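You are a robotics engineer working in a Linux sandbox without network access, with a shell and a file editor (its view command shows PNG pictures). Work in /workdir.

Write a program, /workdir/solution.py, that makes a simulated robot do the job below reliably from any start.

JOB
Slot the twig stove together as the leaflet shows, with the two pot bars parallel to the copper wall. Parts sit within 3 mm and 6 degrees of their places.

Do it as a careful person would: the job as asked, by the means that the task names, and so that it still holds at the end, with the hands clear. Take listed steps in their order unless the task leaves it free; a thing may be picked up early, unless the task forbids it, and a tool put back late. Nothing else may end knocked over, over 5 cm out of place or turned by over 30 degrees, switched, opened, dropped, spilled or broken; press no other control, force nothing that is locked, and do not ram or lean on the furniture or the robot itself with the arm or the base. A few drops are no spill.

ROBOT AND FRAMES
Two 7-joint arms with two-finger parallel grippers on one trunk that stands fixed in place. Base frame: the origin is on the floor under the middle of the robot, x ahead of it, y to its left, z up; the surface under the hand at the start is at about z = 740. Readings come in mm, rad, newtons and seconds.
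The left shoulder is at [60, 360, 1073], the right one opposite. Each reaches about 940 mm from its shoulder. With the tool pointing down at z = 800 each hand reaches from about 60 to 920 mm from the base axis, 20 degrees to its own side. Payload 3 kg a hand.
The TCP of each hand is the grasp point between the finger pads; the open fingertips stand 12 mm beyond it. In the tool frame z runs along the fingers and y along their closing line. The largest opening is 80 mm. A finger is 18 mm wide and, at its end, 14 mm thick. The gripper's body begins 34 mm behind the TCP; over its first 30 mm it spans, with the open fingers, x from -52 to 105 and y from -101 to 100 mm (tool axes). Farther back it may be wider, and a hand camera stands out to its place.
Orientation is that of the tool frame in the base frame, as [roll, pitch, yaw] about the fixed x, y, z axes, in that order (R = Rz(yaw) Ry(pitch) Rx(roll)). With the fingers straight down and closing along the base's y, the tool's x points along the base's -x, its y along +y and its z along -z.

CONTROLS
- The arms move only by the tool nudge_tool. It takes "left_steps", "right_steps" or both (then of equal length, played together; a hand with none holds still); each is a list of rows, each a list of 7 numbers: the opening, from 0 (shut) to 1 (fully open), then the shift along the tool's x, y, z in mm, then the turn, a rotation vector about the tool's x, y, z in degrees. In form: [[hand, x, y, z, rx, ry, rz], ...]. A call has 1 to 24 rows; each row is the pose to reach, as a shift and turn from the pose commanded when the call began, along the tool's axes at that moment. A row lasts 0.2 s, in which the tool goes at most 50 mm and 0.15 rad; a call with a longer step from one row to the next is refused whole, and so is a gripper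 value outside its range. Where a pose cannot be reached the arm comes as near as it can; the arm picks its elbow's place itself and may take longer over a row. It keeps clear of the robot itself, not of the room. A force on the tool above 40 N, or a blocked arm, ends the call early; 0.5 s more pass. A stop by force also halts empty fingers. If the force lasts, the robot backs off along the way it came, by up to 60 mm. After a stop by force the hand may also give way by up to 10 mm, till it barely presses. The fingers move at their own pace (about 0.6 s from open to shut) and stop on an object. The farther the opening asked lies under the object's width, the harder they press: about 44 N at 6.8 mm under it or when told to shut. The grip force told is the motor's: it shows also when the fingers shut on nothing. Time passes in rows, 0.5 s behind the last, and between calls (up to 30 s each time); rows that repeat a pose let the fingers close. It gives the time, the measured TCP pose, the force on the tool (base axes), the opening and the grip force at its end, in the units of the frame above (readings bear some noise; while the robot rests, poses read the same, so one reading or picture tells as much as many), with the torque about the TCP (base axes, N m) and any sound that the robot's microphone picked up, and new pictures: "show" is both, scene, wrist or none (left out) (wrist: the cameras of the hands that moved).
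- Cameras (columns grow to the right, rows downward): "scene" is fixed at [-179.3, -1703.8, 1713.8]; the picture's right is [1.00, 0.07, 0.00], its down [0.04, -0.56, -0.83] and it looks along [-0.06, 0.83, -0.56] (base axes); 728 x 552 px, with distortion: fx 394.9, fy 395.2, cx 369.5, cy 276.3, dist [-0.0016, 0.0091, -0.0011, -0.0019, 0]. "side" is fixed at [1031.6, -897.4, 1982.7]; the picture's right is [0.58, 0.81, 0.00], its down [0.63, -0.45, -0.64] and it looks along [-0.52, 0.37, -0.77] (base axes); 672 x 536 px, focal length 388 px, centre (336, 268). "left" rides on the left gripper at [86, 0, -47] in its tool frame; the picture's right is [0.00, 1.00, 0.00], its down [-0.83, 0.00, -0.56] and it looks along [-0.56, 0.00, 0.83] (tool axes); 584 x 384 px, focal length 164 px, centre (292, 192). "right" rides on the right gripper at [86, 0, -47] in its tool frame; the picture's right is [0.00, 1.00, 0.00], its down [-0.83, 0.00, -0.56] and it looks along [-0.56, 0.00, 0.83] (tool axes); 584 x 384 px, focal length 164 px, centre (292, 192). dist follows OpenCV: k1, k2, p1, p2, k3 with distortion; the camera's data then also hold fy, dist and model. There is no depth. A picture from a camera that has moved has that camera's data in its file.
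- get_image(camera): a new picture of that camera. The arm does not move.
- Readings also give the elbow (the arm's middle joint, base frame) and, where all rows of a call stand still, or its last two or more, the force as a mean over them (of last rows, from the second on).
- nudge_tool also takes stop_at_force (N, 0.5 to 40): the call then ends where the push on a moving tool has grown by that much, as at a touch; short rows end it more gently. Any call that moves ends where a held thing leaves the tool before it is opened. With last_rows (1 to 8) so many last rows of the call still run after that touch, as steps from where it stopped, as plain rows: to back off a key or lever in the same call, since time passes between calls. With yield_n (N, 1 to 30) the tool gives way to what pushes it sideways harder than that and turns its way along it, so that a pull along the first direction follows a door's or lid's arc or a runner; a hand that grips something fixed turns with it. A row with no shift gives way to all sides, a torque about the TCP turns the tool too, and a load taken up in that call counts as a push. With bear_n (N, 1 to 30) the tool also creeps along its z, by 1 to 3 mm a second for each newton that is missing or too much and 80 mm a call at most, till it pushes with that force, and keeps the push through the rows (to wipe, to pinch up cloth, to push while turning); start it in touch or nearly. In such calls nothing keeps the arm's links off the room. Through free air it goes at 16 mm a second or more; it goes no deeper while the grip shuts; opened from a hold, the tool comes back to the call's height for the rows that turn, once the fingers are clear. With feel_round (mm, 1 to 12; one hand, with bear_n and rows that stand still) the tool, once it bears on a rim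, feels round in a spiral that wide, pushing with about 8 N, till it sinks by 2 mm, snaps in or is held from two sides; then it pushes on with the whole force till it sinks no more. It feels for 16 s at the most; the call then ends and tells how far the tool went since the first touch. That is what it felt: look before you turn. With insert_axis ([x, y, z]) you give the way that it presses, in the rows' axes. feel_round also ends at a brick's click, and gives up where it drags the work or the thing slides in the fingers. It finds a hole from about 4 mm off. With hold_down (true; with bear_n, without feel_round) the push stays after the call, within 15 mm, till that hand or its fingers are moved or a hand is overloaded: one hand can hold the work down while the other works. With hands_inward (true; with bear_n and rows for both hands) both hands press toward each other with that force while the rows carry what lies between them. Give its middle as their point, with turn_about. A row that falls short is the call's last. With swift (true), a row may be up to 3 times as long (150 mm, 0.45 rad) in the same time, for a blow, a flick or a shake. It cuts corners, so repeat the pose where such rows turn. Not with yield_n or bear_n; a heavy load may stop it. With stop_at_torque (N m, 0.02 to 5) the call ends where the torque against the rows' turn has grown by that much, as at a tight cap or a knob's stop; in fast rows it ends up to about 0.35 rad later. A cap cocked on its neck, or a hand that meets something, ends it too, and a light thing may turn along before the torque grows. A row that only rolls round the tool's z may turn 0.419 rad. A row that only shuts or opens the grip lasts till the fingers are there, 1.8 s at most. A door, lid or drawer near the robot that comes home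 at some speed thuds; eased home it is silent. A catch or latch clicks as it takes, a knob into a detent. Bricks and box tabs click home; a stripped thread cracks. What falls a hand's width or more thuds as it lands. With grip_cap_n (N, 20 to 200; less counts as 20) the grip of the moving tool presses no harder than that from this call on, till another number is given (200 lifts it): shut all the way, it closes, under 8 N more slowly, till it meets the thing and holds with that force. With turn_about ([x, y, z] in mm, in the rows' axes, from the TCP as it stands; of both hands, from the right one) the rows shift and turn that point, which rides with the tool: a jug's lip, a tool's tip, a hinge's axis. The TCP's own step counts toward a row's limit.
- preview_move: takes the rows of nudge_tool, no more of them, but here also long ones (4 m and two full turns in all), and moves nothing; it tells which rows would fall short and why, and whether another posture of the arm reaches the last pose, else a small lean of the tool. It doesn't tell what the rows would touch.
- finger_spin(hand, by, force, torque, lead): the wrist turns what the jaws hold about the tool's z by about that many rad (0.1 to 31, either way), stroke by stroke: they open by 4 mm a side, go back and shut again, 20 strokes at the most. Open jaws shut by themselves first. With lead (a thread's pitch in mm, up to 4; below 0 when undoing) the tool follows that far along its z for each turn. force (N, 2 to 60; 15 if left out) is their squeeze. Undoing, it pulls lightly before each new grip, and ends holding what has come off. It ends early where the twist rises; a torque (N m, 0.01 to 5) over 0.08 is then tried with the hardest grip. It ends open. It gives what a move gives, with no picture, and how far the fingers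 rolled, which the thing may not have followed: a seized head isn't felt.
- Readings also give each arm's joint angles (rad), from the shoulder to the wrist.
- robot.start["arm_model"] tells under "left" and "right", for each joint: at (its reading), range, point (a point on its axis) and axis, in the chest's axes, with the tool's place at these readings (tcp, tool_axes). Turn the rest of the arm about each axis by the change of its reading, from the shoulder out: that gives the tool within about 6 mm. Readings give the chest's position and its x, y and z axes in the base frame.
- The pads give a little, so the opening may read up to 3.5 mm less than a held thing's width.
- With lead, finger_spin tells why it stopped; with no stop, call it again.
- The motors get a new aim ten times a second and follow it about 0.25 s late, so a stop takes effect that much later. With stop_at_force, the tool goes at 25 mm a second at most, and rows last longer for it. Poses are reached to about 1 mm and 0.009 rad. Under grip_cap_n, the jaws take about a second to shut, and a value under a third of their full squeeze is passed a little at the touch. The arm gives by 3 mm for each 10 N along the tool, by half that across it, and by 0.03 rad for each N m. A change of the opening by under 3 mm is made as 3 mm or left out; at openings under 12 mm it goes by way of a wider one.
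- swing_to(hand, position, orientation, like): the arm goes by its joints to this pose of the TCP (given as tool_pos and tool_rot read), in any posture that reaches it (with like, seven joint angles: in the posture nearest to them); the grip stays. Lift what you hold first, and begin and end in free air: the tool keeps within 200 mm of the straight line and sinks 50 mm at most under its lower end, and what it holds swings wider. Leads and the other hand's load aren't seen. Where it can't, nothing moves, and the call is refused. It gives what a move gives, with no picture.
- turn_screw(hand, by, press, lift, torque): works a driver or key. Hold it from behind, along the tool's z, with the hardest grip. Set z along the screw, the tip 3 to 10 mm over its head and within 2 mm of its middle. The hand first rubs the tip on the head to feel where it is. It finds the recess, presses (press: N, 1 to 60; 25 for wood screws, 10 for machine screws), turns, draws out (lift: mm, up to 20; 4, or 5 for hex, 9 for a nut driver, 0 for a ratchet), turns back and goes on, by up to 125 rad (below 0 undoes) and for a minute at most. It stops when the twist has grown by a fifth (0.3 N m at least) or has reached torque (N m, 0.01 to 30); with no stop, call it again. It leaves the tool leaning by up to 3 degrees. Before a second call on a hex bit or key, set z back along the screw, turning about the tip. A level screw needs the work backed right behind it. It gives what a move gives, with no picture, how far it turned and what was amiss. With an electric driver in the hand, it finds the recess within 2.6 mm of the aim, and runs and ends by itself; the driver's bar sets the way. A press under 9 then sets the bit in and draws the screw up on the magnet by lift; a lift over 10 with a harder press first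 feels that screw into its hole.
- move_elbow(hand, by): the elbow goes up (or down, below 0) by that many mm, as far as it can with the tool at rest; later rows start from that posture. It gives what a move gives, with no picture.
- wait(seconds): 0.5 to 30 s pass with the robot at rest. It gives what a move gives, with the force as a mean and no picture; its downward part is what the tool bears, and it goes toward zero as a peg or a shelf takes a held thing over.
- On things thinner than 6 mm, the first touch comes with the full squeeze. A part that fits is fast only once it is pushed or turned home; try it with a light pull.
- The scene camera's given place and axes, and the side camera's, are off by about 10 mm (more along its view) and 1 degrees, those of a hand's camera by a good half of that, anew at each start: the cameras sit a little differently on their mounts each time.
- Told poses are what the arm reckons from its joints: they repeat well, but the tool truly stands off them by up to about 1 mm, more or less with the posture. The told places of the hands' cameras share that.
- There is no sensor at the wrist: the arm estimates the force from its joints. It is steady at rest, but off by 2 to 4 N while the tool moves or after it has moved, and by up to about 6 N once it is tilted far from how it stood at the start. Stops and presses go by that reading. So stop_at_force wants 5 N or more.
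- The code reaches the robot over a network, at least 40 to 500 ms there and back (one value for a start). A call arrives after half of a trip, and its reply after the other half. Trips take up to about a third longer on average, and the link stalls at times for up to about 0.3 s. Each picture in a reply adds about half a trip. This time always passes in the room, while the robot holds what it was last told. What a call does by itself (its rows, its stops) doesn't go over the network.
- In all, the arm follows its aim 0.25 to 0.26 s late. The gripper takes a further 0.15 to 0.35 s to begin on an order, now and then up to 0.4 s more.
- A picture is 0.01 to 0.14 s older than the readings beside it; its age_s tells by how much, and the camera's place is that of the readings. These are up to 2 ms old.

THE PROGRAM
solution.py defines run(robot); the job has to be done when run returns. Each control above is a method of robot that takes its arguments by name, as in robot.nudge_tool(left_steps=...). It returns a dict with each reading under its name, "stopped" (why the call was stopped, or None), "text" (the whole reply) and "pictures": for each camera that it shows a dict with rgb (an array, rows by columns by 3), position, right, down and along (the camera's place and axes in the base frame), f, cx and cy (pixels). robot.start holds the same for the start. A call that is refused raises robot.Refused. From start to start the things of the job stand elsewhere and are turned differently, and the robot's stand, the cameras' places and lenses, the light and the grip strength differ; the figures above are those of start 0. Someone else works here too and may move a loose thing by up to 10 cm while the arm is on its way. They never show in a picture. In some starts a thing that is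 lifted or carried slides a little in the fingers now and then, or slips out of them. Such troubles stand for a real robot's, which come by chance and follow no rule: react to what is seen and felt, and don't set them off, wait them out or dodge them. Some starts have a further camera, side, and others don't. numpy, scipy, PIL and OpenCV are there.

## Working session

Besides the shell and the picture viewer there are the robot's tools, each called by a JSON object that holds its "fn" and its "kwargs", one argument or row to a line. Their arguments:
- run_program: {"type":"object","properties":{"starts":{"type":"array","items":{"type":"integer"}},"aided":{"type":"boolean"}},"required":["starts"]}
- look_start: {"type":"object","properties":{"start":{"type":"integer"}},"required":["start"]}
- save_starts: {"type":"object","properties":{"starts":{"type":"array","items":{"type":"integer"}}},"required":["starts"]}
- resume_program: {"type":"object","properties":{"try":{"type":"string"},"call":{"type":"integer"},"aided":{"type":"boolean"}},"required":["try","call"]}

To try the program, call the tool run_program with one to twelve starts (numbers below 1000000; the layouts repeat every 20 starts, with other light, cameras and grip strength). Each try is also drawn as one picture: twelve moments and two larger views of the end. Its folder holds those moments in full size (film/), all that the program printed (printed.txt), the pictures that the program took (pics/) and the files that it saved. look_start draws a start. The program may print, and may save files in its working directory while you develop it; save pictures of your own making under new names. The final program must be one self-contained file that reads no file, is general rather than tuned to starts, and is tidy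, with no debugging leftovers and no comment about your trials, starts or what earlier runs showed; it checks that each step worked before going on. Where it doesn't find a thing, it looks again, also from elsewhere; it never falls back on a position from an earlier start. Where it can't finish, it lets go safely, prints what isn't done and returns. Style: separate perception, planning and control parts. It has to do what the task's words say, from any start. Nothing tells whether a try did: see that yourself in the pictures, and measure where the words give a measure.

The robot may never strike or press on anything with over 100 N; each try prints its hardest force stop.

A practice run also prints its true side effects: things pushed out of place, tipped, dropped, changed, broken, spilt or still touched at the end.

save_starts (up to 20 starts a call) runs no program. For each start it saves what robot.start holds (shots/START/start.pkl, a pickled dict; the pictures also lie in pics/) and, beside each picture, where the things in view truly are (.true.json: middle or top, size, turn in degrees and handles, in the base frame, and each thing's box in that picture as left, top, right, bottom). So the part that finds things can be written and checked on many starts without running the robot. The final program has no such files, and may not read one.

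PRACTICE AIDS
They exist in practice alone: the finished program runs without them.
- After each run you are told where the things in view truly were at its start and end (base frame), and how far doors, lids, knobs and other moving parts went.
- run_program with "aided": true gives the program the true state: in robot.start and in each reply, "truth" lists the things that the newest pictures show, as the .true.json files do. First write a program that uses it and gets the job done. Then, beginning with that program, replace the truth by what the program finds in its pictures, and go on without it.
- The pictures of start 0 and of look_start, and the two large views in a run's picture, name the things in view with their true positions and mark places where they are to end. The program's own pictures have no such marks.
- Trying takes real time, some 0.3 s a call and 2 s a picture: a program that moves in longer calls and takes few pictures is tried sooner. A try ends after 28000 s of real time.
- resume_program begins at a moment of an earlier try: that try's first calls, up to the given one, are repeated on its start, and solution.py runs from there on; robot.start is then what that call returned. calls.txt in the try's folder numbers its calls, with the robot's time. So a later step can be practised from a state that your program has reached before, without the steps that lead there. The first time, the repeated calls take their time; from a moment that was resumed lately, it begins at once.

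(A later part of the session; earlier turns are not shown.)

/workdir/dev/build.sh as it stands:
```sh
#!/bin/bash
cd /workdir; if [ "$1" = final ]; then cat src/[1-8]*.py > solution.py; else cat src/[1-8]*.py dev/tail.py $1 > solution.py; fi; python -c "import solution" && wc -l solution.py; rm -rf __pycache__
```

```bash
cd /workdir && cat src/60_control.py src/70_job.py
```

```text
# =============================================================================
# Control
# =============================================================================

ROWS_PER_CALL = 23


class Setback(Exception):
    """A step did not go as planned; it may be tried again."""


class Arms:
    """Moves the arms along poses in the base frame, and keeps the last readings."""

    def __init__(self, robot):
        self.robot = robot
        self.readings = robot.start
        self.openings = dict.fromkeys(SIDES, FULL_OPENING)
        self.pressing = {}    # the commanded pose of a hand that something holds back

    def tool(self, side):
        rotation = Rotation.from_euler("xyz", self.readings[f"{side}_tool_rot"]).as_matrix()
        return compose(self.readings[f"{side}_tool_pos"], rotation)

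    def width(self, side):
        return self.readings[f"{side}_width"]

    def holds(self, side, width):
        return self.openings[side] < width and max(0.6, width - 3.5) < self.width(side) < width + 2.5

    def solid(self, side):
        return Posture(side, self.tool(side)).solid(self.width(side))

    def picture(self, side):
        return self.robot.get_image(camera=side)["pictures"][side]

    def call(self, control, **arguments):
        try:
            self.readings = control(**arguments)
        except self.robot.Refused as refusal:
            raise Setback(f"a move was refused ({refusal})") from refusal

    def send(self, paths, **options):
        """One call with a row for each pose.  Tells whether it ended at the touch that was asked for."""
        steps = {}
        for side, path in paths.items():
            origin = inverse(self.pressing.pop(side, self.tool(side)))
            steps[f"{side}_steps"] = [[self.openings[side] / FULL_OPENING, *as_six(origin @ tool).tolist()]
                                      for tool in path]
        self.call(self.robot.nudge_tool, **steps, **options)
        stopped = self.readings["stopped"]
        if stopped and "as was asked" not in stopped:
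            raise Setback(stopped)
        return bool(stopped)

    def follow(self, paths):
        """Moves one hand, or both together, through free air."""
        rows = max(map(len, paths.values()))
        for first in range(0, rows, ROWS_PER_CALL):
            numbers = [*range(first, min(rows, first + ROWS_PER_CALL))]
            numbers += numbers[-1:]
            piece = {side: [path[min(k, len(path) - 1)] for k in numbers] for side, path in paths.items()}
            self.send(piece)
            for side, path in piece.items():
                if np.any(np.greater(distance(self.tool(side), path[-1]), (9, 1.5))):
                    raise Setback(f"the {side} arm fell short of its aim")

    def step_to(self, side, goal):
        self.follow({side: leg(side, self.tool(side), goal, 15)})

    def feel_to(self, side, goal, force):
        """Moves slowly and stops at a touch.  Tells whether there was one."""
        way = unit((goal - self.tool(side))[:3, 3])
        touched = self.send({side: leg(side, self.tool(side), goal, 10)}, stop_at_force=force)
        if not touched and (goal - self.tool(side))[:3, 3] @ way > 1.8:
            self.pressing[side] = goal
        return touched

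    def wipe_to(self, side, goal, force):
        """Moves along while pressing down, and lifts off at the end."""
        self.send({side: leg(side, self.tool(side), goal, 5)}, bear_n=force)
        self.send({side: [shifted(self.tool(side), Z * 25)] * 2})

    def set_opening(self, side, opening):
        self.openings[side] = float(opening)
        self.send({side: [self.tool(side)] * 3})

    def raise_elbow(self, side):
        """Brings an elbow that has drifted sideways back up, so that the arm keeps to its own room."""
        for _ in range(3):
            if np.linalg.norm(self.readings[f"{side}_elbow"] - Posture(side, self.tool(side)).elbow) > 45:
                self.call(self.robot.move_elbow, hand=side, by=80)


# =============================================================================
# The job
# =============================================================================

SPARE_TRIES = 12                       # for each of the leaflet's steps
TOUCH, PUSH, SNAG = 7.0, 13.0, 20.0    # newtons


class Job:
    def __init__(self, robot):
        self.arms = Arms(robot)
        self.scene = Scene()
        self.planner = Planner(self.scene)
        self.steps = leaflet_steps()
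        self.seats = [seat for step in self.steps for seat in step]
        self.carried = None    # the transfer whose part is in the fingers
        self.in_hand = None    # that part's pose in the tool's frame
        self.astray = None     # a part that has to be seen again before the work goes on

    # ---- moving

    def load_of(self, side):
        return self.carried if self.carried and self.carried.side == side else None

    def move(self, side, path):
        if not self.load_of(side):
            self.arms.raise_elbow(side)
        self.arms.follow({side: path})

    def path_to(self, side, goal):
        return self.planner.route(side, self.arms.tool(side), goal, self.load_of(side))

    def withdraw(self, side, back=0):
        self.move(side, self.path_to(side, self.planner.rest_pose(side, back)))

    def travel(self, side, goal):
        """Takes a hand, with what it carries, to a pose; the other arm makes way if it has to."""
        path, other = self.path_to(side, goal), OTHER[side]
        for back in (0, 120):
            if not passes(side, path, self.arms.solid(other)):
                self.withdraw(other, back)
        if not passes(side, path, self.arms.solid(other)):
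            raise Setback("the arms are in each other's way")
        self.move(side, path)

    def post_lookout(self, transfer):
        """Puts the free hand where its camera will see the part over its seat from the side."""
        other = OTHER[transfer.side]
        if not transfer.relay:
            lookout = self.planner.lookout(transfer, self.arms.tool(other), self.arms.solid(transfer.side))
            if lookout is not None:
                self.travel(other, lookout)

    # ---- looking

    def take_views(self, sides=SIDES):
        hands = sum((hand_solid(self.arms.width(side)).at(self.arms.tool(side)) for side in SIDES), Boxes())
        return [View(self.arms.picture(side), self.arms.tool(side), self.arms.width(side), self.scene.mounts[side],
                     hands) for side in sides]

    def look(self, side):
        """A view from this hand and one from the other, their poses corrected by the board and the stove."""
        if self.carried:
            self.carried.part.pose = self.arms.tool(self.carried.side) @ self.in_hand
        views = self.take_views((side, OTHER[side]))
        if not self.scene.take_bearings(views):
            self.scene.find_stove(self.look_round(self.scene.pan))
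            raise Setback("the stove is not seen where it was")
        return views

    def look_round(self, place):
        """Views of a place on the board from several sides."""
        spot = self.scene.on_board(place)[:3, 3]
        side = min((side for side in SIDES if not self.load_of(side)),
                   key=lambda side: np.linalg.norm(SHOULDERS[side] - spot))
        self.withdraw(OTHER[side])
        views = []
        for stop in self.planner.round_tour(side, spot):
            self.travel(side, stop)
            views += self.take_views([side])
        self.scene.take_bearings(views)
        return views

    def survey(self):
        for lap in range(4):
            self.scene.mounts = Scene().mounts
            views = self.take_views()
            for view in views:
                spot_mount(view)
            self.scene.board = spot_board(views)
            for goals in zip(*(self.planner.survey_poses(side, lap) for side in SIDES)):
                self.arms.follow({side: leg(side, self.arms.tool(side), goal, FREE_PACE)
                                  for side, goal in zip(SIDES, goals)})
                views += self.take_views()
            if self.scene.board is not None and self.scene.survey(views):
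                return
        raise Setback("the kit was not found")

    def seek(self, part, seats):
        """Looks for a part, first round where it was and then all over the board."""
        views = self.look_round(part.pose)
        if not self.scene.find(views, part, seats, search_area(self.scene.board, part.pose)):
            for s in SIGNS:
                views += self.look_round(self.scene.board @ pose(s * 200 * Y))
            if not self.scene.find(views, part, seats, search_area(self.scene.board)):
                raise Setback(f"a {part.shape.name} is nowhere to be seen")

    # ---- gripping

    def reach(self, side, tool, opening, back=Z):
        self.arms.openings[side] = opening
        self.arms.step_to(side, shifted(tool, back * (LOOK_HEIGHT - 5)))
        if self.arms.feel_to(side, tool, TOUCH + 2) and distance(self.arms.tool(side), tool)[0] > 2.5:
            raise Setback("the fingers met something on their way down")

    def shut(self, side, grip):
        self.arms.set_opening(side, 0)
        if not self.arms.holds(side, grip.width):
            raise Setback("the fingers missed their grip")

    def tip_up(self, transfer, view):
        side, tipping, tool = transfer.side, transfer.tipping, view.as_told(transfer.grasp)
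        self.reach(side, view.as_told(tipping.behind), TIPPING_OPENING)
        if not self.arms.feel_to(side, view.as_told(tipping.beyond), TOUCH):
            raise Setback("the fallen wall did not come up against the holder")
        path = arc(view.as_told(transfer.source), self.arms.tool(side), shifted(tool, Z * 5), tipping.pad)
        if self.arms.send({side: path + [tool]}, stop_at_force=SNAG + TOUCH):
            raise Setback("the fallen wall is caught")

    def drag(self, part, side, tool, shift):
        """Presses the shut fingers on a fallen part and slides it along."""
        self.travel(side, shifted(tool, Z * LOOK_HEIGHT))
        views = self.look(side)
        if self.scene.confirm(views, part):
            self.arms.set_opening(side, 0)
            self.arms.feel_to(side, shifted(views[0].as_told(tool), -Z * 3), TOUCH)
            self.arms.wipe_to(side, shifted(self.arms.tool(side), shift), TOUCH)
            self.let_go(side)

    def grasp(self, transfer, view, back=Z):
        """Grips a part where the hand's view has just shown it."""
        side, part = transfer.side, transfer.part
        if transfer.tipping:
            self.tip_up(transfer, view)
        else:
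            source = part.shape.nearest_alike(part.pose, transfer.source)
            if distance(source, transfer.source)[1] > 30:
                self.astray = None
                raise Setback(f"the {part.shape.name} lies another way round")
            transfer.source = source
            opening = transfer.grip.opening(PICK_PLAY + np.linalg.norm(transfer.lean))
            self.reach(side, view.as_told(transfer.grasp), opening, back)
        self.shut(side, transfer.grip)
        along_pads = as_six(inverse(self.arms.tool(side)) @ view.as_told(transfer.grasp)) * (1, 0, 1, 0, 1, 0)
        self.carried, self.in_hand, self.astray = transfer, as_pose(along_pads) @ inverse(transfer.grip.pose), None

    def let_go(self, side, back=Z):
        """Opens the fingers a little, draws them back, and opens them wide."""
        if self.load_of(side):
            self.astray, self.carried = self.carried.part, None
            self.astray.pose = self.arms.tool(side) @ self.in_hand
        if self.arms.openings[side] == 0:
            self.arms.set_opening(side, min(FULL_OPENING, max(13, self.arms.width(side) + 2 * RELEASE_PLAY)))
        self.arms.step_to(side, drawn_in(side, shifted(self.arms.tool(side), back * LOOK_HEIGHT)))
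        self.arms.openings[side] = FULL_OPENING
        self.arms.step_to(side, drawn_in(side, shifted(self.arms.tool(side), back * 20)))

    def free_empty_hands(self):
        for side in SIDES:
            holding = self.load_of(side) and self.arms.holds(side, self.carried.grip.width)
            if self.arms.openings[side] < FULL_OPENING and not holding:
                self.let_go(side)

    # ---- one part

    def pick_up(self, transfer):
        side, part = transfer.side, transfer.part
        self.travel(side, self.planner.viewpoint(transfer))
        self.post_lookout(transfer)
        views = self.look(side)
        self.astray = part
        if not self.scene.confirm(views, part, STILL_THERE.get(part.shape, MISSING)):
            raise Setback(f"the {part.shape.name} is not seen where it was")
        self.grasp(transfer, views[0])
        if self.arms.feel_to(side, shifted(self.arms.tool(side), Z * 18), SNAG):
            self.let_go(side)
            raise Setback(f"the {part.shape.name} is caught")

    def hand_over(self, transfer):
        giver, relay = transfer.side, transfer.relay
        back = -relay.grasp[:3, 2]
        self.withdraw(relay.side)
        self.travel(giver, relay.source @ transfer.grip.pose)
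        self.move(relay.side, self.path_to(relay.side, shifted(relay.grasp, back * MEETING_APPROACH)))
        self.arms.step_to(relay.side, shifted(relay.grasp, back * LOOK_HEIGHT))
        self.grasp(relay, self.measure(transfer, True)[1], back)
        self.let_go(giver, -self.arms.tool(giver)[:3, 2])
        self.arms.step_to(giver, self.arms.tool(giver) @ pose(-Z * MEETING_APPROACH / 2))

    def measure(self, transfer, knocked):
        """Finds out how the part sits in the fingers.  Gives the views that showed it."""
        if not self.arms.holds(transfer.side, transfer.grip.width):
            raise Setback(f"the {transfer.part.shape.name} slipped out")
        views = self.look(transfer.side)
        tool = views[0].tool.pose
        transfer.part.pose = tool @ self.in_hand
        self.scene.measure_held(views, transfer.part, tool, knocked)
        self.in_hand = inverse(tool) @ transfer.part.pose
        return views

    def aim(self, transfer, knocked):
        """The tool's pose at which the held part, as it is seen now, would be seated."""
        view = self.measure(transfer, knocked)[0]
        return view.as_told(self.scene.pan @ transfer.target @ inverse(self.in_hand))

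    def line_up(self, transfer, knocked):
        """Brings the held part over its seat's mouth, measuring again after a large correction."""
        side = transfer.side
        for height in (16, 12, 8):
            seated = self.aim(transfer, knocked)
            goal = shifted(seated, Z * (transfer.seat.depth + height))
            miss = np.hypot(*((goal - self.arms.tool(side)) @ self.in_hand[:, 3])[:2])
            if miss > 12:
                self.travel(side, goal)
            else:
                self.arms.feel_to(side, goal, TOUCH)
            if miss < 2:
                break
        return seated

    def put_in(self, transfer):
        """Lowers the held part into its seat; where it catches, lifts it and tries a little to one side."""
        side, seat = transfer.side, transfer.seat
        self.travel(side, self.planner.hover_pose(transfer))
        for attempt, aside in enumerate((0, 0, 2, -2)):
            seated = self.line_up(transfer, bool(attempt or transfer.tipping))
            seated = shifted(seated, aside * square_to(seated[:3, 0], Z))
            self.arms.feel_to(side, shifted(seated, Z * (seat.depth + 3)), TOUCH)
            for force in (TOUCH, PUSH):
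                self.arms.feel_to(side, shifted(seated, -Z * force / 2), force)
                short = self.arms.tool(side)[2, 3] - seated[2, 3]
                if short > seat.depth - 1.5 or short < 1.5:
                    break
            if short < seat.guided or self.arms.tool(side)[2, 3] - self.aim(transfer, True)[2, 3] < seat.guided:
                return
            lift = max(8, seat.depth + HOVER_HEIGHT - short)
            self.arms.feel_to(side, shifted(self.arms.tool(side), Z * lift), SNAG)
        self.put_back(transfer)
        raise Setback(f"the {transfer.part.shape.name} does not go in")

    def put_back(self, transfer):
        """Sets the held part down where it came from."""
        if transfer.part.shape.solid.at(transfer.source).gap(self.planner.obstacles(transfer.part)) > 10:
            raise Setback(f"the {transfer.part.shape.name} has no place to go back to")
        tool = transfer.grasp @ inverse(self.in_hand @ transfer.grip.pose)
        self.travel(transfer.side, shifted(tool, Z * 25))
        self.arms.feel_to(transfer.side, shifted(tool, -Z * 3), TOUCH)
        self.let_go(transfer.side)

    def check(self, transfer, earlier):
        """Makes sure that the part sits in its seat, and that those in the earlier seats still do."""
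        part = transfer.part
        part.pose = self.scene.pan @ transfer.target
        views = self.look(transfer.side)
        if not self.scene.confirm_seated(views, part, transfer.seat):
            raise Setback(f"the {part.shape.name} is not seen in its place")
        self.astray = self.scene.dislodged(views, earlier)

    # ---- the whole stove

    def draw_stove_nearer(self):
        """Slides the pan toward the robot if the hands could not reach its far side."""
        shift = self.planner.shortfall(self.scene.open_among(self.seats))
        for side, grip, tool in self.planner.stove_grips(shift)[:1] if shift.any() else ():
            on_pan = inverse(self.scene.pan) @ tool
            self.travel(side, shifted(tool, Z * LOOK_HEIGHT))
            self.reach(side, self.look(side)[0].as_told(self.scene.pan @ on_pan), grip.opening(RELEASE_PLAY))
            self.shut(side, grip)
            gripped = self.arms.tool(side)
            self.arms.feel_to(side, shifted(gripped, shift), SNAG)
            self.scene.pan = self.scene.on_board(self.arms.tool(side) @ inverse(gripped) @ self.scene.pan)
            self.let_go(side)
            self.look(side)

    def make_room(self, seat):
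        """Slides a fallen part to where it can be taken, or else gives a transfer that clears the way to it."""
        part = self.astray = self.scene.parts_for(seat)[0]
        if drag := next(self.planner.drags(seat, part), None):
            self.drag(part, *drag)
        elif parking := self.planner.parking(part):
            return parking
        raise Setback(f"no hand could take the {part.shape.name} as it lay")

    def advance(self, step):
        """Fills one more seat of a step, going on from wherever a setback has left things."""
        seats = self.scene.open_among(step)
        self.free_empty_hands()
        if self.astray:
            self.seek(self.astray, seats)
            found, self.astray = self.astray, None
            if self.scene.count_if_seated(found, seats):
                return
        if self.carried:
            self.post_lookout(self.carried)
        else:
            if seats == step and step[0].shape is POST:
                self.draw_stove_nearer()
            self.pick_up(self.planner.next_transfer(seats) or self.make_room(seats[0]))
        if self.carried.relay:
            self.hand_over(self.carried)
            self.post_lookout(self.carried)
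        transfer = self.carried
        self.put_in(transfer)
        self.let_go(transfer.side)
        if transfer.seat in seats:
            self.check(transfer, [seat for seat in step if seat not in seats])

    def carry_out(self, step):
        for _ in range(len(step) + SPARE_TRIES):
            try:
                self.advance(step)
            except Setback as setback:
                print(f"Setback: {setback}")
            if not self.scene.open_among(step):
                return
        raise Setback(f"a {step[0].shape.name} could not be put in")

    def assemble(self):
        self.survey()
        for step in self.steps:
            self.carry_out(step)
        self.scene.dislodged(self.look_round(self.scene.pan), self.seats)

    def clear_hands(self):
        with suppress(Setback):
            self.free_empty_hands()
            if self.carried:
                self.put_back(self.carried)
        for side in SIDES if self.scene.pan is not None else ():
            with suppress(Setback):
                if self.load_of(side):
                    self.arms.feel_to(side, shifted(self.arms.tool(side), -Z * 220), TOUCH)
                    self.let_go(side)
                self.withdraw(side)


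def run(robot):
    job = Job(robot)
    try:
        job.assemble()
    except Setback as setback:
        print(f"Giving up: {setback}")
    job.clear_hands()
    missing = [seat.shape.name for seat in job.scene.open_among(job.seats)]
    print(f"Not done; not in place: {', '.join(missing)}" if missing else "The stove is assembled.")
```

```bash
cd /workdir && dev/build.sh && cat dev/tail.py | head -120
```

```text
2067 solution.py


# ---------------------------------------------------------------- development tail
import pickle, time, traceback, functools
np.set_printoptions(precision=2, suppress=True, linewidth=220)
_L = {'job': None, 'n': 0, 'f': None}
def _log(*a):
    if _L['f'] is None: _L['f'] = open('log.txt', 'a')
    print('%6.1f' % _L['job'].arms.readings['time_s'], *a, file=_L['f'], flush=True)
def _wrap(owner, name, after=None, before=None):
    orig = globals()[name] if owner is None else getattr(owner, name)
    @functools.wraps(orig)
    def f(*a, **k):
        pre = before(*a, **k) if before else None
        t = time.process_time()
        try: r = orig(*a, **k)
        except Setback as e:
            if not getattr(e, 'told', 0): e.told = 1; _log('SETBACK in', name, e)
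            raise
        t = time.process_time() - t
        if t > 3: _log('   slow', name, round(t, 1))
        if after: after(r, pre, *a, **k)
        return r
    if owner is None: globals()[name] = f
    else: setattr(owner, name, f)
def _state(j):
    s = j.scene
    return dict(mounts={k: m.pose for k, m in s.mounts.items()}, board=s.board, pan=s.pan, loose=[(p.shape.name, p.pose) for p in s.loose],
                filled=[j.seats.index(x) for x in s.filled], openings=dict(j.arms.openings), in_hand=j.in_hand,
                astray=j.astray and s.loose.index(j.astray), carried=j.carried and (j.carried.side, s.loose.index(j.carried.part), j.carried.grip.pose))
_pics = {}
_truth = {}
def _picture(s, side):
    r = s.robot.get_image(camera=side); _pics[side] = r['pictures'][side]; _truth[side] = r.get('truth'); return _pics[side]
Arms.picture = _picture
def _views(r, p, j, *a):
    _L['n'] += 1; pickle.dump(dict(j.arms.readings, pictures=dict(_pics), truths=dict(_truth), state=_state(j)), open('v%03d.pkl' % _L['n'], 'wb')); _log('views', _L['n']); _pics.clear(); _truth.clear()
_wrap(Job, 'take_views', _views)
def _adj(r, p, views, bodies, scenery, radii, cameras=True):
    _log('    fit', ' | '.join('%s %.2f/%d %s' % (b.shape.name, b.support, b.in_view, as_six(inverse(b.prior) @ b.pose) if b.doubt[0] > .01 else '') for b in bodies),
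         *(['tools'] + ['%.1f/%.2f' % distance(v.tool.pose, v.tool.prior) for v in views] if cameras else []))
_wrap(None, 'adjust', _adj)
_wrap(None, 'notch_evidence', lambda r, *a: _log('    notch', round(r)))
_wrap(Scene, 'find', lambda r, p, s, v, part, *a: _log('FIND', part.shape.name, r, as_six(part.pose)))
_wrap(None, 'redness', lambda r, *a: _log('    redness %.2f' % r))
_wrap(Scene, 'dislodged', lambda r, *a: r and _log('DISLODGED', r.shape.name, as_six(r.pose)))
def _send(r, p, s, paths, **o):
    for side, path in paths.items():
        R = s.readings
        _log('  mv', side[0], len(path), o.get('stop_at_force', ''), 'TOUCH' if r else '', np.array(R[side + '_tool_pos']), 'err', s.tool(side)[:3, 3] - path[-1][:3, 3], '%.1f' % distance(s.tool(side), path[-1])[1],
             'w', R[side + '_width'], 'F', R[side + '_contact_force'], 'j', np.array(R[side + '_joint angles']), 'ey', round(R[side + '_elbow'][1]))
_wrap(Arms, 'send', _send)
_wrap(Arms, 'follow')
_wrap(Arms, 'raise_elbow', lambda r, p, s, side: p != s.readings[side + '_joint angles'][2] and _log('  elbow', side, p, s.readings[side + '_joint angles'][2]), lambda s, side: s.readings[side + '_joint angles'][2])
_wrap(Planner, 'transfer', lambda r, p, s, seat, parts, pan: pan is s.scene.pan and _log('PLAN', seat.shape.name, r and (r.side, r.grip.cost, as_six(r.source), r.lean)))
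_wrap(Planner, 'shortfall', lambda r, *a: _log('SHORTFALL', r))
_wrap(Scene, 'count_if_seated', lambda r, p, s, part, seats: _log('SEATED', r, part.shape.name, as_six(inverse(s.pan @ seats[0].pose) @ part.shape.nearest_alike(part.pose, s.pan @ seats[0].pose))))
_wrap(Job, 'survey', lambda r, p, j: _log('SURVEY', as_six(j.scene.board), as_six(j.scene.pan), *[as_six(inverse(CAMERA_MOUNT) @ m.pose) for m in j.scene.mounts.values()]))
for _n in ('pick_up', 'put_in', 'advance', 'seek', 'check', 'post_lookout', 'put_back', 'withdraw'): _wrap(Job, _n)
_wrap(Job, '__init__', lambda r, p, j, robot: _L.update(job=j))
_wrap(Job, 'aim', lambda r, p, j, t, k: _log('INHAND', t.part.shape.name, as_six(j.in_hand @ t.grip.pose), 'w', j.arms.width(t.side)))
```

{"fn": "run_program", "kwargs": {
  "starts": [159,160,162,163,164,165,166,167,168,169,170,171],
  "aided": true
}}

```text
start 159: the program ran to its end; ended at 508 s after 280 calls; force stops 0; side effects: none; picture: runs/033_start159/film.png
truly, at the start (base frame, mm): black fire basket middle [503.0, -26.0, 766.0], turned 39.0 degrees; grooved corner post middle [534.0, -205.0, 805.0], turned -90.0 degrees; grooved corner post middle [534.0, -265.0, 805.0], turned -90.0 degrees; grooved corner post middle [534.0, -325.0, 805.0], turned -90.0 degrees; grooved corner post middle [534.0, -385.0, 805.0], turned -90.0 degrees; vented stove wall middle [540.0, 210.0, 790.0], turned -90.0 degrees; vented stove wall middle [605.0, 210.0, 790.0], turned -90.0 degrees; vented stove wall middle [670.0, 210.0, 790.0], turned -90.0 degrees; copper feed wall middle [734.0, 210.0, 790.0], turned -90.0 degrees; black top frame middle [678.0, -236.0, 758.0], turned -105.0 degrees; pot bar middle [679.0, -355.0,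 761.0], turned 0.0 degrees; pot bar middle [679.0, -410.0, 761.0], turned 0.0 degrees; square ash pan middle [654.0, -70.0, 765.0], turned -90.0 degrees; twig stove board middle [629.0, -70.0, 751.0], turned -90.0 degrees; twig stove leaflet middle [922.0, -13.0, 873.0], turned -98.0 degrees
truly, at the end (base frame, mm): black fire basket middle [654.0, -70.0, 778.0], turned 31.0 degrees; grooved corner post middle [708.0, -124.0, 817.0], turned -90.0 degrees; grooved corner post middle [708.0, -16.0, 817.0], turned -90.0 degrees; grooved corner post middle [600.0, -124.0, 817.0], turned -90.0 degrees; grooved corner post middle [600.0, -16.0, 817.0], turned -90.0 degrees; vented stove wall middle [655.0, -16.0, 822.0], turned 0.0 degrees; vented stove wall middle [654.0, -124.0, 822.0], turned 0.0 degrees; vented stove wall middle [708.0, -70.0, 822.0], turned -90.0 degrees; copper feed wall middle [600.0, -69.0, 822.0], turned -90.0 degrees; black top frame middle [654.0, -69.0, 872.0], turned -90.0 degrees; pot bar middle [676.0, -69.0, 878.0], turned 90.0 degrees; pot bar middle [633.0, -70.0, 878.0], turned 90.0 degrees
Setback: the top frame is not seen where it was
The stove is assembled.

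start 160: the program ran to its end; ended at 1746 s after 595 calls; force stops 0; side effects: none; picture: runs/033_start160/film.png
truly, at the start (base frame, mm): black fire basket middle [612.0, 51.0, 766.0], turned -31.0 degrees; grooved corner post middle [634.0, -55.0, 805.0], turned -90.0 degrees; grooved corner post middle [634.0, -115.0, 805.0], turned -90.0 degrees; grooved corner post middle [634.0, -175.0, 805.0], turned -90.0 degrees; grooved corner post middle [634.0, -235.0, 805.0], turned -90.0 degrees; vented stove wall middle [640.0, 360.0, 790.0], turned -90.0 degrees; vented stove wall middle [705.0, 360.0, 790.0], turned -90.0 degrees; vented stove wall middle [770.0, 360.0, 790.0], turned -90.0 degrees; copper feed wall middle [834.0, 360.0, 790.0], turned -90.0 degrees; black top frame middle [779.0, -95.0, 758.0], turned -90.0 degrees; pot bar middle [779.0, -205.0, 761.0], turned 0.0 degrees; pot bar middle [779.0, -260.0, 761.0], turned 0.0 degrees; twig stove board middle [729.0, 80.0, 751.0], turned -90.0 degrees; square ash pan middle [754.0, 80.0, 765.0], turned -90.0 degrees
truly, at the end (base frame, mm): black fire basket middle [753.0, 80.0, 778.0], turned -14.0 degrees; grooved corner post middle [808.0, 134.0, 817.0], turned 0.0 degrees; grooved corner post middle [700.0, 26.0, 817.0], turned -90.0 degrees; grooved corner post middle [700.0, 134.0, 817.0], turned -180.0 degrees; grooved corner post middle [808.0, 26.0, 817.0], turned 180.0 degrees; vented stove wall middle [808.0, 80.0, 822.0], turned -90.0 degrees; vented stove wall middle [755.0, 26.0, 822.0], turned 0.0 degrees; vented stove wall middle [755.0, 135.0, 822.0], turned 0.0 degrees; copper feed wall middle [710.0, 297.0, 790.0], turned -90.0 degrees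; black top frame middle [779.0, -95.0, 758.0], turned -90.0 degrees; pot bar middle [779.0, -205.0, 761.0], turned 0.0 degrees; pot bar middle [779.0, -260.0, 761.0], turned 0.0 degrees
Setback: stopped in row 12 (left hand): the held thing left the tool; the commanded pose is now the measured one
Setback: the copper wall does not go in
Setback: the copper wall does not go in
Setback: a copper wall is nowhere to be seen
Setback: a copper wall is nowhere to be seen
Setback: a copper wall is nowhere to be seen
Setback: a copper wall is nowhere to be seen
Setback: a copper wall is nowhere to be seen
Setback: a copper wall is nowhere to be seen
Setback: a copper wall is nowhere to be seen
Setback: a copper wall is nowhere to be seen
Setback: a copper wall is nowhere to be seen
Setback: a copper wall is nowhere to be seen
Giving up: a copper wall could not be put in
Not done; not in place: copper wall, top frame, pot bar, pot bar

start 162: the program ran to its end; ended at 457 s after 264 calls; force stops 0; side effects: none; picture: runs/033_start162/film.png
truly, at the start (base frame, mm): black fire basket middle [755.0, 63.0, 766.0], turned -171.0 degrees; grooved corner post middle [634.0, -205.0, 805.0], turned -90.0 degrees; grooved corner post middle [634.0, -265.0, 805.0], turned -90.0 degrees; grooved corner post middle [634.0, -325.0, 805.0], turned -90.0 degrees; grooved corner post middle [634.0, -385.0, 805.0], turned -90.0 degrees; vented stove wall middle [640.0, 210.0, 790.0], turned -90.0 degrees; vented stove wall middle [705.0, 210.0, 790.0], turned -90.0 degrees; vented stove wall middle [770.0, 210.0, 790.0], turned -90.0 degrees; copper feed wall middle [834.0, 210.0, 790.0], turned -90.0 degrees; black top frame middle [779.0, -245.0,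 758.0], turned -90.0 degrees; pot bar middle [779.0, -355.0, 761.0], turned 0.0 degrees; pot bar middle [779.0, -410.0, 761.0], turned 0.0 degrees
truly, at the end (base frame, mm): black fire basket middle [754.0, -70.0, 778.0], turned 114.0 degrees; grooved corner post middle [700.0, -16.0, 817.0], turned -90.0 degrees; grooved corner post middle [700.0, -124.0, 817.0], turned -90.0 degrees; grooved corner post middle [808.0, -16.0, 817.0], turned -180.0 degrees; grooved corner post middle [808.0, -124.0, 817.0], turned -180.0 degrees; vented stove wall middle [808.0, -69.0, 822.0], turned -90.0 degrees; vented stove wall middle [754.0, -123.0, 822.0], turned 0.0 degrees; vented stove wall middle [753.0, -16.0, 822.0], turned 0.0 degrees; copper feed wall middle [700.0, -69.0, 822.0], turned -90.0 degrees; black top frame middle [753.0, -70.0, 873.0], turned -90.0 degrees; pot bar middle [775.0, -69.0, 879.0], turned 90.0 degrees; pot bar middle [732.0, -69.0, 878.0], turned 90.0 degrees
The stove is assembled.

start 163: the program ran to its end; ended at 442 s after 266 calls; force stops 0; side effects: none; picture: runs/033_start163/film.png
truly, at the start (base frame, mm): black fire basket middle [610.0, -10.0, 766.0], turned 54.0 degrees; grooved corner post middle [634.0, -105.0, 805.0], turned -90.0 degrees; grooved corner post middle [634.0, -165.0, 805.0], turned -90.0 degrees; grooved corner post middle [634.0, -225.0, 805.0], turned -90.0 degrees; grooved corner post middle [634.0, -285.0, 805.0], turned -90.0 degrees; vented stove wall middle [640.0, 310.0, 790.0], turned -90.0 degrees; vented stove wall middle [705.0, 310.0, 790.0], turned -90.0 degrees; vented stove wall middle [770.0, 310.0, 790.0], turned -90.0 degrees; copper feed wall middle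 [834.0, 310.0, 790.0], turned -90.0 degrees; black top frame middle [747.0, -156.0, 758.0], turned 70.0 degrees; pot bar middle [779.0, -255.0, 761.0], turned 0.0 degrees; pot bar middle [779.0, -310.0, 761.0], turned 0.0 degrees; twig stove board middle [729.0, 30.0, 751.0], turned -90.0 degrees; square ash pan middle [754.0, 30.0, 765.0], turned -90.0 degrees
truly, at the end (base frame, mm): black fire basket middle [754.0, 30.0, 778.0], turned 155.0 degrees; grooved corner post middle [808.0, 84.0, 817.0], turned 0.0 degrees; grooved corner post middle [700.0, 85.0, 817.0], turned -180.0 degrees; grooved corner post middle [700.0, -24.0, 817.0], turned -90.0 degrees; grooved corner post middle [808.0, -24.0, 817.0], turned 180.0 degrees; vented stove wall middle [808.0, 30.0, 822.0], turned -90.0 degrees; vented stove wall middle [754.0, -23.0, 822.0], turned 0.0 degrees; vented stove wall middle [754.0, 84.0, 822.0], turned 0.0 degrees; copper feed wall middle [700.0, 30.0, 822.0], turned -90.0 degrees; black top frame middle [754.0, 31.0, 873.0], turned 90.0 degrees; pot bar middle [775.0, 30.0, 879.0], turned 90.0 degrees; pot bar middle [732.0, 30.0, 879.0], turned 90.0 degrees
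The stove is assembled.

start 164: the program ran to its end; ended at 597 s after 311 calls; force stops 0; side effects: none; picture: runs/033_start164/film.png
truly, at the start (base frame, mm): black fire basket middle [616.0, 83.0, 766.0], turned 121.0 degrees; grooved corner post middle [484.0, -205.0, 805.0], turned -90.0 degrees; grooved corner post middle [484.0, -265.0, 805.0], turned -90.0 degrees; grooved corner post middle [484.0, -325.0, 805.0], turned -90.0 degrees; grooved corner post middle [484.0, -385.0, 805.0], turned -90.0 degrees; vented stove wall middle [490.0, 210.0, 790.0], turned -90.0 degrees; vented stove wall middle [555.0, 210.0, 790.0], turned -90.0 degrees; vented stove wall middle [620.0, 210.0, 790.0], turned -90.0 degrees; copper feed wall middle [684.0, 210.0, 790.0], turned -90.0 degrees; black top frame middle [629.0, -245.0, 758.0], turned -90.0 degrees; pot bar middle [629.0, -355.0, 761.0], turned 0.0 degrees; pot bar middle [629.0, -410.0, 761.0], turned 0.0 degrees; square ash pan middle [604.0, -70.0, 765.0], turned -90.0 degrees; twig stove board middle [579.0, -70.0, 751.0], turned -90.0 degrees; twig stove leaflet middle [883.0, -56.0, 873.0], turned -78.0 degrees
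truly, at the end (base frame, mm): black fire basket middle [603.0, -70.0, 778.0], turned -171.0 degrees; grooved corner post middle [658.0, -124.0, 817.0], turned -90.0 degrees; grooved corner post middle [658.0, -15.0, 817.0], turned -90.0 degrees; grooved corner post middle [550.0, -16.0, 817.0], turned 0.0 degrees; grooved corner post middle [550.0, -124.0, 817.0], turned -90.0 degrees; vented stove wall middle [604.0, -15.0, 822.0], turned 0.0 degrees; vented stove wall middle [604.0, -124.0, 822.0], turned 0.0 degrees; vented stove wall middle [658.0, -70.0, 822.0], turned -90.0 degrees; copper feed wall middle [550.0, -69.0, 822.0], turned -90.0 degrees; black top frame middle [604.0, -69.0, 873.0], turned -90.0 degrees; pot bar middle [582.0, -69.0, 879.0], turned 90.0 degrees; pot bar middle [625.0, -69.0, 879.0], turned 90.0 degrees; teal pack towel middle [616.0, -812.0, 761.0], its own corners [[712.0, -731.0, 741.0], [686.0, -805.0, 741.0], [575.0, -914.0, 758.0], [632.0, -741.0, 747.0]], 22% lying open
Setback: stopped in row 7 (right hand): the held thing left the tool; the commanded pose is now the measured one
The stove is assembled.

start 165: the program ran to its end; ended at 489 s after 270 calls; force stops 0; side effects: none; picture: runs/033_start165/film.png
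truly, at the start (base frame, mm): black fire basket middle [468.0, 182.0, 764.0], turned 103.0 degrees; grooved corner post middle [534.0, -55.0, 805.0], turned -90.0 degrees; grooved corner post middle [534.0, -115.0, 805.0], turned -90.0 degrees; grooved corner post middle [534.0, -175.0, 805.0], turned -90.0 degrees; grooved corner post middle [534.0, -235.0, 805.0], turned -90.0 degrees; vented stove wall middle [540.0, 360.0, 790.0], turned -90.0 degrees; vented stove wall middle [605.0, 360.0, 790.0], turned -90.0 degrees; vented stove wall middle [670.0, 360.0, 790.0], turned -90.0 degrees; copper feed wall middle [734.0, 360.0, 790.0], turned -90.0 degrees; black top frame middle [684.0, -73.0, 758.0], turned -179.0 degrees; pot bar middle [679.0, -205.0, 761.0], turned 0.0 degrees; pot bar middle [679.0, -260.0, 761.0], turned 0.0 degrees; square ash pan middle [654.0, 80.0, 765.0], turned -90.0 degrees; twig stove board middle [629.0, 80.0, 751.0], turned -90.0 degrees
truly, at the end (base frame, mm): black fire basket middle [655.0, 80.0, 778.0], turned 131.0 degrees; grooved corner post middle [708.0, 26.0, 817.0], turned -90.0 degrees; grooved corner post middle [600.0, 26.0, 817.0], turned -90.0 degrees; grooved corner post middle [600.0, 134.0, 817.0], turned -90.0 degrees; grooved corner post middle [708.0, 134.0, 817.0], turned 180.0 degrees; vented stove wall middle [654.0, 134.0, 822.0], turned 0.0 degrees; vented stove wall middle [654.0, 26.0, 822.0], turned 0.0 degrees; vented stove wall middle [709.0, 80.0, 822.0], turned -90.0 degrees; copper feed wall middle [600.0, 81.0, 822.0], turned -90.0 degrees; black top frame middle [654.0, 81.0, 872.0], turned -90.0 degrees; pot bar middle [676.0, 80.0, 878.0], turned 90.0 degrees; pot bar middle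 [632.0, 80.0, 878.0], turned 90.0 degrees
The stove is assembled.

start 166: the program ran to its end; ended at 606 s after 282 calls; force stops 0; side effects: none; picture: runs/033_start166/film.png
truly, at the start (base frame, mm): black fire basket middle [628.0, 181.0, 766.0], turned -102.0 degrees; grooved corner post middle [534.0, -105.0, 805.0], turned -90.0 degrees; grooved corner post middle [534.0, -165.0, 805.0], turned -90.0 degrees; grooved corner post middle [534.0, -225.0, 805.0], turned -90.0 degrees; grooved corner post middle [534.0, -285.0, 805.0], turned -90.0 degrees; vented stove wall middle [540.0, 310.0, 790.0], turned -90.0 degrees; vented stove wall middle [605.0, 310.0, 790.0], turned -90.0 degrees; vented stove wall middle [670.0, 310.0, 790.0], turned -90.0 degrees; copper feed wall middle [734.0, 310.0, 790.0], turned -90.0 degrees; black top frame middle [667.0, -139.0, 758.0], turned -80.0 degrees; pot bar middle [679.0, -255.0, 761.0], turned 0.0 degrees; pot bar middle [679.0, -310.0, 761.0], turned 0.0 degrees; square ash pan middle [654.0, 30.0, 765.0], turned -90.0 degrees; twig stove board middle [629.0, 30.0, 751.0], turned -90.0 degrees
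truly, at the end (base frame, mm): black fire basket middle [654.0, 30.0, 778.0], turned -49.0 degrees; grooved corner post middle [708.0, -24.0, 817.0], turned -90.0 degrees; grooved corner post middle [600.0, -24.0, 817.0], turned -90.0 degrees; grooved corner post middle [600.0, 84.0, 817.0], turned -90.0 degrees; grooved corner post middle [708.0, 84.0, 817.0], turned 90.0 degrees; vented stove wall middle [654.0, 84.0, 822.0], turned 0.0 degrees; vented stove wall middle [654.0, -24.0, 822.0], turned 0.0 degrees; copper feed wall middle [600.0, 30.0, 822.0], turned -90.0 degrees; black top frame middle [654.0, 30.0, 873.0], turned -90.0 degrees; pot bar middle [676.0, 31.0, 879.0], turned 90.0 degrees; pot bar middle [632.0, 31.0, 879.0], turned 90.0 degrees
Setback: the fire basket is not seen where it was
The stove is assembled.

start 167: the program ran to its end; ended at 429 s after 262 calls; force stops 0; side effects: none; picture: runs/033_start167/film.png
truly, at the start (base frame, mm): black fire basket middle [524.0, -70.0, 765.0], turned -132.0 degrees; grooved corner post middle [584.0, -155.0, 805.0], turned -90.0 degrees; grooved corner post middle [584.0, -215.0, 805.0], turned -90.0 degrees; grooved corner post middle [584.0, -275.0, 805.0], turned -90.0 degrees; grooved corner post middle [584.0, -335.0, 805.0], turned -90.0 degrees; vented stove wall middle [590.0, 260.0, 790.0], turned -90.0 degrees; vented stove wall middle [655.0, 260.0, 790.0], turned -90.0 degrees; vented stove wall middle [720.0, 260.0, 790.0], turned -90.0 degrees; copper feed wall middle [784.0, 260.0, 790.0], turned -90.0 degrees; black top frame middle [729.0, -195.0, 758.0], turned -90.0 degrees; pot bar middle [729.0, -305.0, 761.0], turned 0.0 degrees; pot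 bar middle [729.0, -360.0, 761.0], turned 0.0 degrees; twig stove board middle [679.0, -20.0, 751.0], turned -90.0 degrees; square ash pan middle [704.0, -20.0, 765.0], turned -90.0 degrees
truly, at the end (base frame, mm): black fire basket middle [704.0, -20.0, 778.0], turned -178.0 degrees; grooved corner post middle [758.0, -74.0, 817.0], turned -90.0 degrees; grooved corner post middle [650.0, -74.0, 817.0], turned -90.0 degrees; grooved corner post middle [650.0, 34.0, 817.0], turned -90.0 degrees; grooved corner post middle [758.0, 34.0, 817.0], turned 180.0 degrees; vented stove wall middle [758.0, -20.0, 822.0], turned -90.0 degrees; vented stove wall middle [704.0, -74.0, 822.0], turned 0.0 degrees; vented stove wall middle [704.0, 34.0, 822.0], turned 0.0 degrees; copper feed wall middle [650.0, -19.0, 822.0], turned -90.0 degrees; black top frame middle [703.0, -20.0, 872.0], turned -90.0 degrees; pot bar middle [725.0, -20.0, 878.0], turned 90.0 degrees; pot bar middle [681.0, -21.0, 878.0], turned 90.0 degrees
The stove is assembled.

start 168: the program ran to its end; ended at 599 s after 281 calls; force stops 0; side effects: none; picture: runs/033_start168/film.png
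truly, at the start (base frame, mm): black fire basket middle [486.0, 201.0, 766.0], turned -33.0 degrees; grooved corner post middle [534.0, -55.0, 805.0], turned -90.0 degrees; grooved corner post middle [534.0, -115.0, 805.0], turned -90.0 degrees; grooved corner post middle [534.0, -175.0, 805.0], turned -90.0 degrees; grooved corner post middle [534.0, -235.0, 805.0], turned -90.0 degrees; vented stove wall middle [540.0, 360.0, 790.0], turned -90.0 degrees; vented stove wall middle [605.0, 360.0, 790.0], turned -90.0 degrees; vented stove wall middle [670.0, 360.0, 790.0], turned -90.0 degrees; copper feed wall middle [734.0, 360.0, 790.0], turned -90.0 degrees; black top frame middle [655.0, -98.0, 758.0], turned 48.0 degrees; pot bar middle [679.0, -205.0, 761.0], turned 0.0 degrees; pot bar middle [679.0, -260.0, 761.0], turned 0.0 degrees; square ash pan middle [654.0, 80.0, 765.0], turned -90.0 degrees; twig stove board middle [629.0, 80.0, 751.0], turned -90.0 degrees
truly, at the end (base frame, mm): black fire basket middle [654.0, 80.0, 778.0], turned 1.0 degrees; grooved corner post middle [708.0, 26.0, 817.0], turned -90.0 degrees; grooved corner post middle [600.0, 26.0, 817.0], turned -91.0 degrees; grooved corner post middle [600.0, 134.0, 817.0], turned -90.0 degrees; grooved corner post middle [708.0, 134.0, 817.0], turned -180.0 degrees; vented stove wall middle [654.0, 134.0, 822.0], turned 0.0 degrees; vented stove wall middle [654.0, 26.0, 822.0], turned 0.0 degrees; vented stove wall middle [709.0, 80.0, 822.0], turned -90.0 degrees; copper feed wall middle [601.0, 81.0, 822.0], turned -90.0 degrees; black top frame middle [654.0, 81.0, 872.0], turned 90.0 degrees; pot bar middle [677.0, 81.0, 878.0], turned 90.0 degrees; pot bar middle [632.0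, 81.0, 878.0], turned 90.0 degrees
Setback: the corner post is not seen in its place
Setback: the vented wall is not seen in its place
The stove is assembled.

start 169: the program ran to its end; ended at 480 s after 269 calls; force stops 0; side effects: none; picture: runs/033_start169/film.png
truly, at the start (base frame, mm): black fire basket middle [525.0, 6.0, 766.0], turned 84.0 degrees; grooved corner post middle [584.0, -205.0, 805.0], turned -90.0 degrees; grooved corner post middle [584.0, -265.0, 805.0], turned -90.0 degrees; grooved corner post middle [584.0, -325.0, 805.0], turned -90.0 degrees; grooved corner post middle [584.0, -385.0, 805.0], turned -90.0 degrees; vented stove wall middle [590.0, 210.0, 790.0], turned -90.0 degrees; vented stove wall middle [655.0, 210.0, 790.0], turned -90.0 degrees; vented stove wall middle [720.0, 210.0, 790.0], turned -90.0 degrees; copper feed wall middle [784.0, 210.0, 790.0], turned -90.0 degrees; black top frame middle [729.0, -245.0, 758.0], turned -90.0 degrees; pot bar middle [729.0, -355.0, 761.0], turned 0.0 degrees; pot bar middle [729.0, -410.0, 761.0], turned 0.0 degrees; square ash pan middle [704.0, -70.0, 765.0], turned -90.0 degrees; twig stove board middle [679.0, -70.0, 751.0], turned -90.0 degrees
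truly, at the end (base frame, mm): black fire basket middle [704.0, -70.0, 778.0], turned -180.0 degrees; grooved corner post middle [758.0, -124.0, 817.0], turned -90.0 degrees; grooved corner post middle [650.0, -124.0, 817.0], turned -90.0 degrees; grooved corner post middle [650.0, -16.0, 817.0], turned -90.0 degrees; grooved corner post middle [758.0, -16.0, 817.0], turned -180.0 degrees; vented stove wall middle [704.0, -16.0, 822.0], turned 0.0 degrees; vented stove wall middle [758.0, -70.0, 822.0], turned -90.0 degrees; vented stove wall middle [704.0, -123.0, 822.0], turned 0.0 degrees; copper feed wall middle [650.0, -70.0, 822.0], turned -90.0 degrees; black top frame middle [703.0, -69.0, 872.0], turned -90.0 degrees; pot bar middle [726.0, -68.0, 879.0], turned 90.0 degrees; pot bar middle [682.0, -69.0, 878.0], turned 90.0 degrees
The stove is assembled.

start 170: the program ran to its end; ended at 431 s after 266 calls; force stops 0; side effects: none; picture: runs/033_start170/film.png
truly, at the start (base frame, mm): black fire basket middle [676.0, 195.0, 766.0], turned -172.0 degrees; grooved corner post middle [584.0, -105.0, 805.0], turned -90.0 degrees; grooved corner post middle [584.0, -165.0, 805.0], turned -90.0 degrees; grooved corner post middle [584.0, -225.0, 805.0], turned -90.0 degrees; grooved corner post middle [584.0, -285.0, 805.0], turned -90.0 degrees; vented stove wall middle [590.0, 310.0, 790.0], turned -90.0 degrees; vented stove wall middle [655.0, 310.0, 790.0], turned -90.0 degrees; vented stove wall middle [720.0, 310.0, 790.0], turned -90.0 degrees; copper feed wall middle [784.0, 310.0, 790.0], turned -90.0 degrees; black top frame middle [729.0, -145.0, 758.0], turned -90.0 degrees; pot bar middle [729.0, -255.0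, 761.0], turned 0.0 degrees; pot bar middle [729.0, -310.0, 761.0], turned 0.0 degrees; square ash pan middle [704.0, 30.0, 765.0], turned -90.0 degrees; twig stove board middle [679.0, 30.0, 751.0], turned -90.0 degrees; twig stove leaflet middle [973.0, 120.0, 873.0], turned -100.0 degrees
truly, at the end (base frame, mm): black fire basket middle [704.0, 30.0, 778.0], turned -77.0 degrees; grooved corner post middle [650.0, -24.0, 817.0], turned -90.0 degrees; grooved corner post middle [650.0, 84.0, 817.0], turned -90.0 degrees; grooved corner post middle [758.0, 84.0, 817.0], turned -180.0 degrees; grooved corner post middle [758.0, -24.0, 817.0], turned -180.0 degrees; vented stove wall middle [704.0, 84.0, 822.0], turned 0.0 degrees; vented stove wall middle [758.0, 30.0, 822.0], turned -90.0 degrees; vented stove wall middle [703.0, -24.0, 822.0], turned 0.0 degrees; copper feed wall middle [650.0, 31.0, 822.0], turned -90.0 degrees; black top frame middle [704.0, 30.0, 873.0], turned -90.0 degrees; pot bar middle [726.0, 31.0, 879.0], turned 90.0 degrees; pot bar middle [682.0, 30.0, 879.0], turned 90.0 degrees
The stove is assembled.

start 171: the program ran to its end; ended at 553 s after 268 calls; force stops 0; side effects: none; picture: runs/033_start171/film.png
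truly, at the start (base frame, mm): black fire basket middle [590.0, 164.0, 766.0], turned -71.0 degrees; grooved corner post middle [634.0, -105.0, 805.0], turned -90.0 degrees; grooved corner post middle [634.0, -165.0, 805.0], turned -90.0 degrees; grooved corner post middle [634.0, -225.0, 805.0], turned -90.0 degrees; grooved corner post middle [634.0, -285.0, 805.0], turned -90.0 degrees; vented stove wall middle [640.0, 310.0, 790.0], turned -90.0 degrees; vented stove wall middle [705.0, 310.0, 790.0], turned -90.0 degrees; vented stove wall middle [770.0, 310.0, 790.0], turned -90.0 degrees; copper feed wall middle [834.0, 310.0, 790.0], turned -90.0 degrees; black top frame middle [806.0, -146.0, 758.0], turned 99.0 degrees; pot bar middle [779.0, -255.0, 761.0], turned 0.0 degrees; pot bar middle [779.0, -310.0, 761.0], turned 0.0 degrees
truly, at the end (base frame, mm): black fire basket middle [754.0, 30.0, 778.0], turned 69.0 degrees; grooved corner post middle [808.0, 84.0, 817.0], turned 0.0 degrees; grooved corner post middle [700.0, -24.0, 817.0], turned -90.0 degrees; grooved corner post middle [700.0, 84.0, 817.0], turned 180.0 degrees; grooved corner post middle [808.0, -24.0, 817.0], turned 180.0 degrees; vented stove wall middle [808.0, 29.0, 822.0], turned -90.0 degrees; vented stove wall middle [753.0, -24.0, 822.0], turned 0.0 degrees; vented stove wall middle [754.0, 84.0, 822.0], turned 0.0 degrees; copper feed wall middle [700.0, 30.0, 822.0], turned -90.0 degrees; black top frame middle [754.0, 30.0, 873.0], turned 90.0 degrees; pot bar middle [776.0, 30.0, 879.0], turned 90.0 degrees; pot bar middle [732.0, 30.0, 879.0], turned 90.0 degrees
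The stove is assembled.
```

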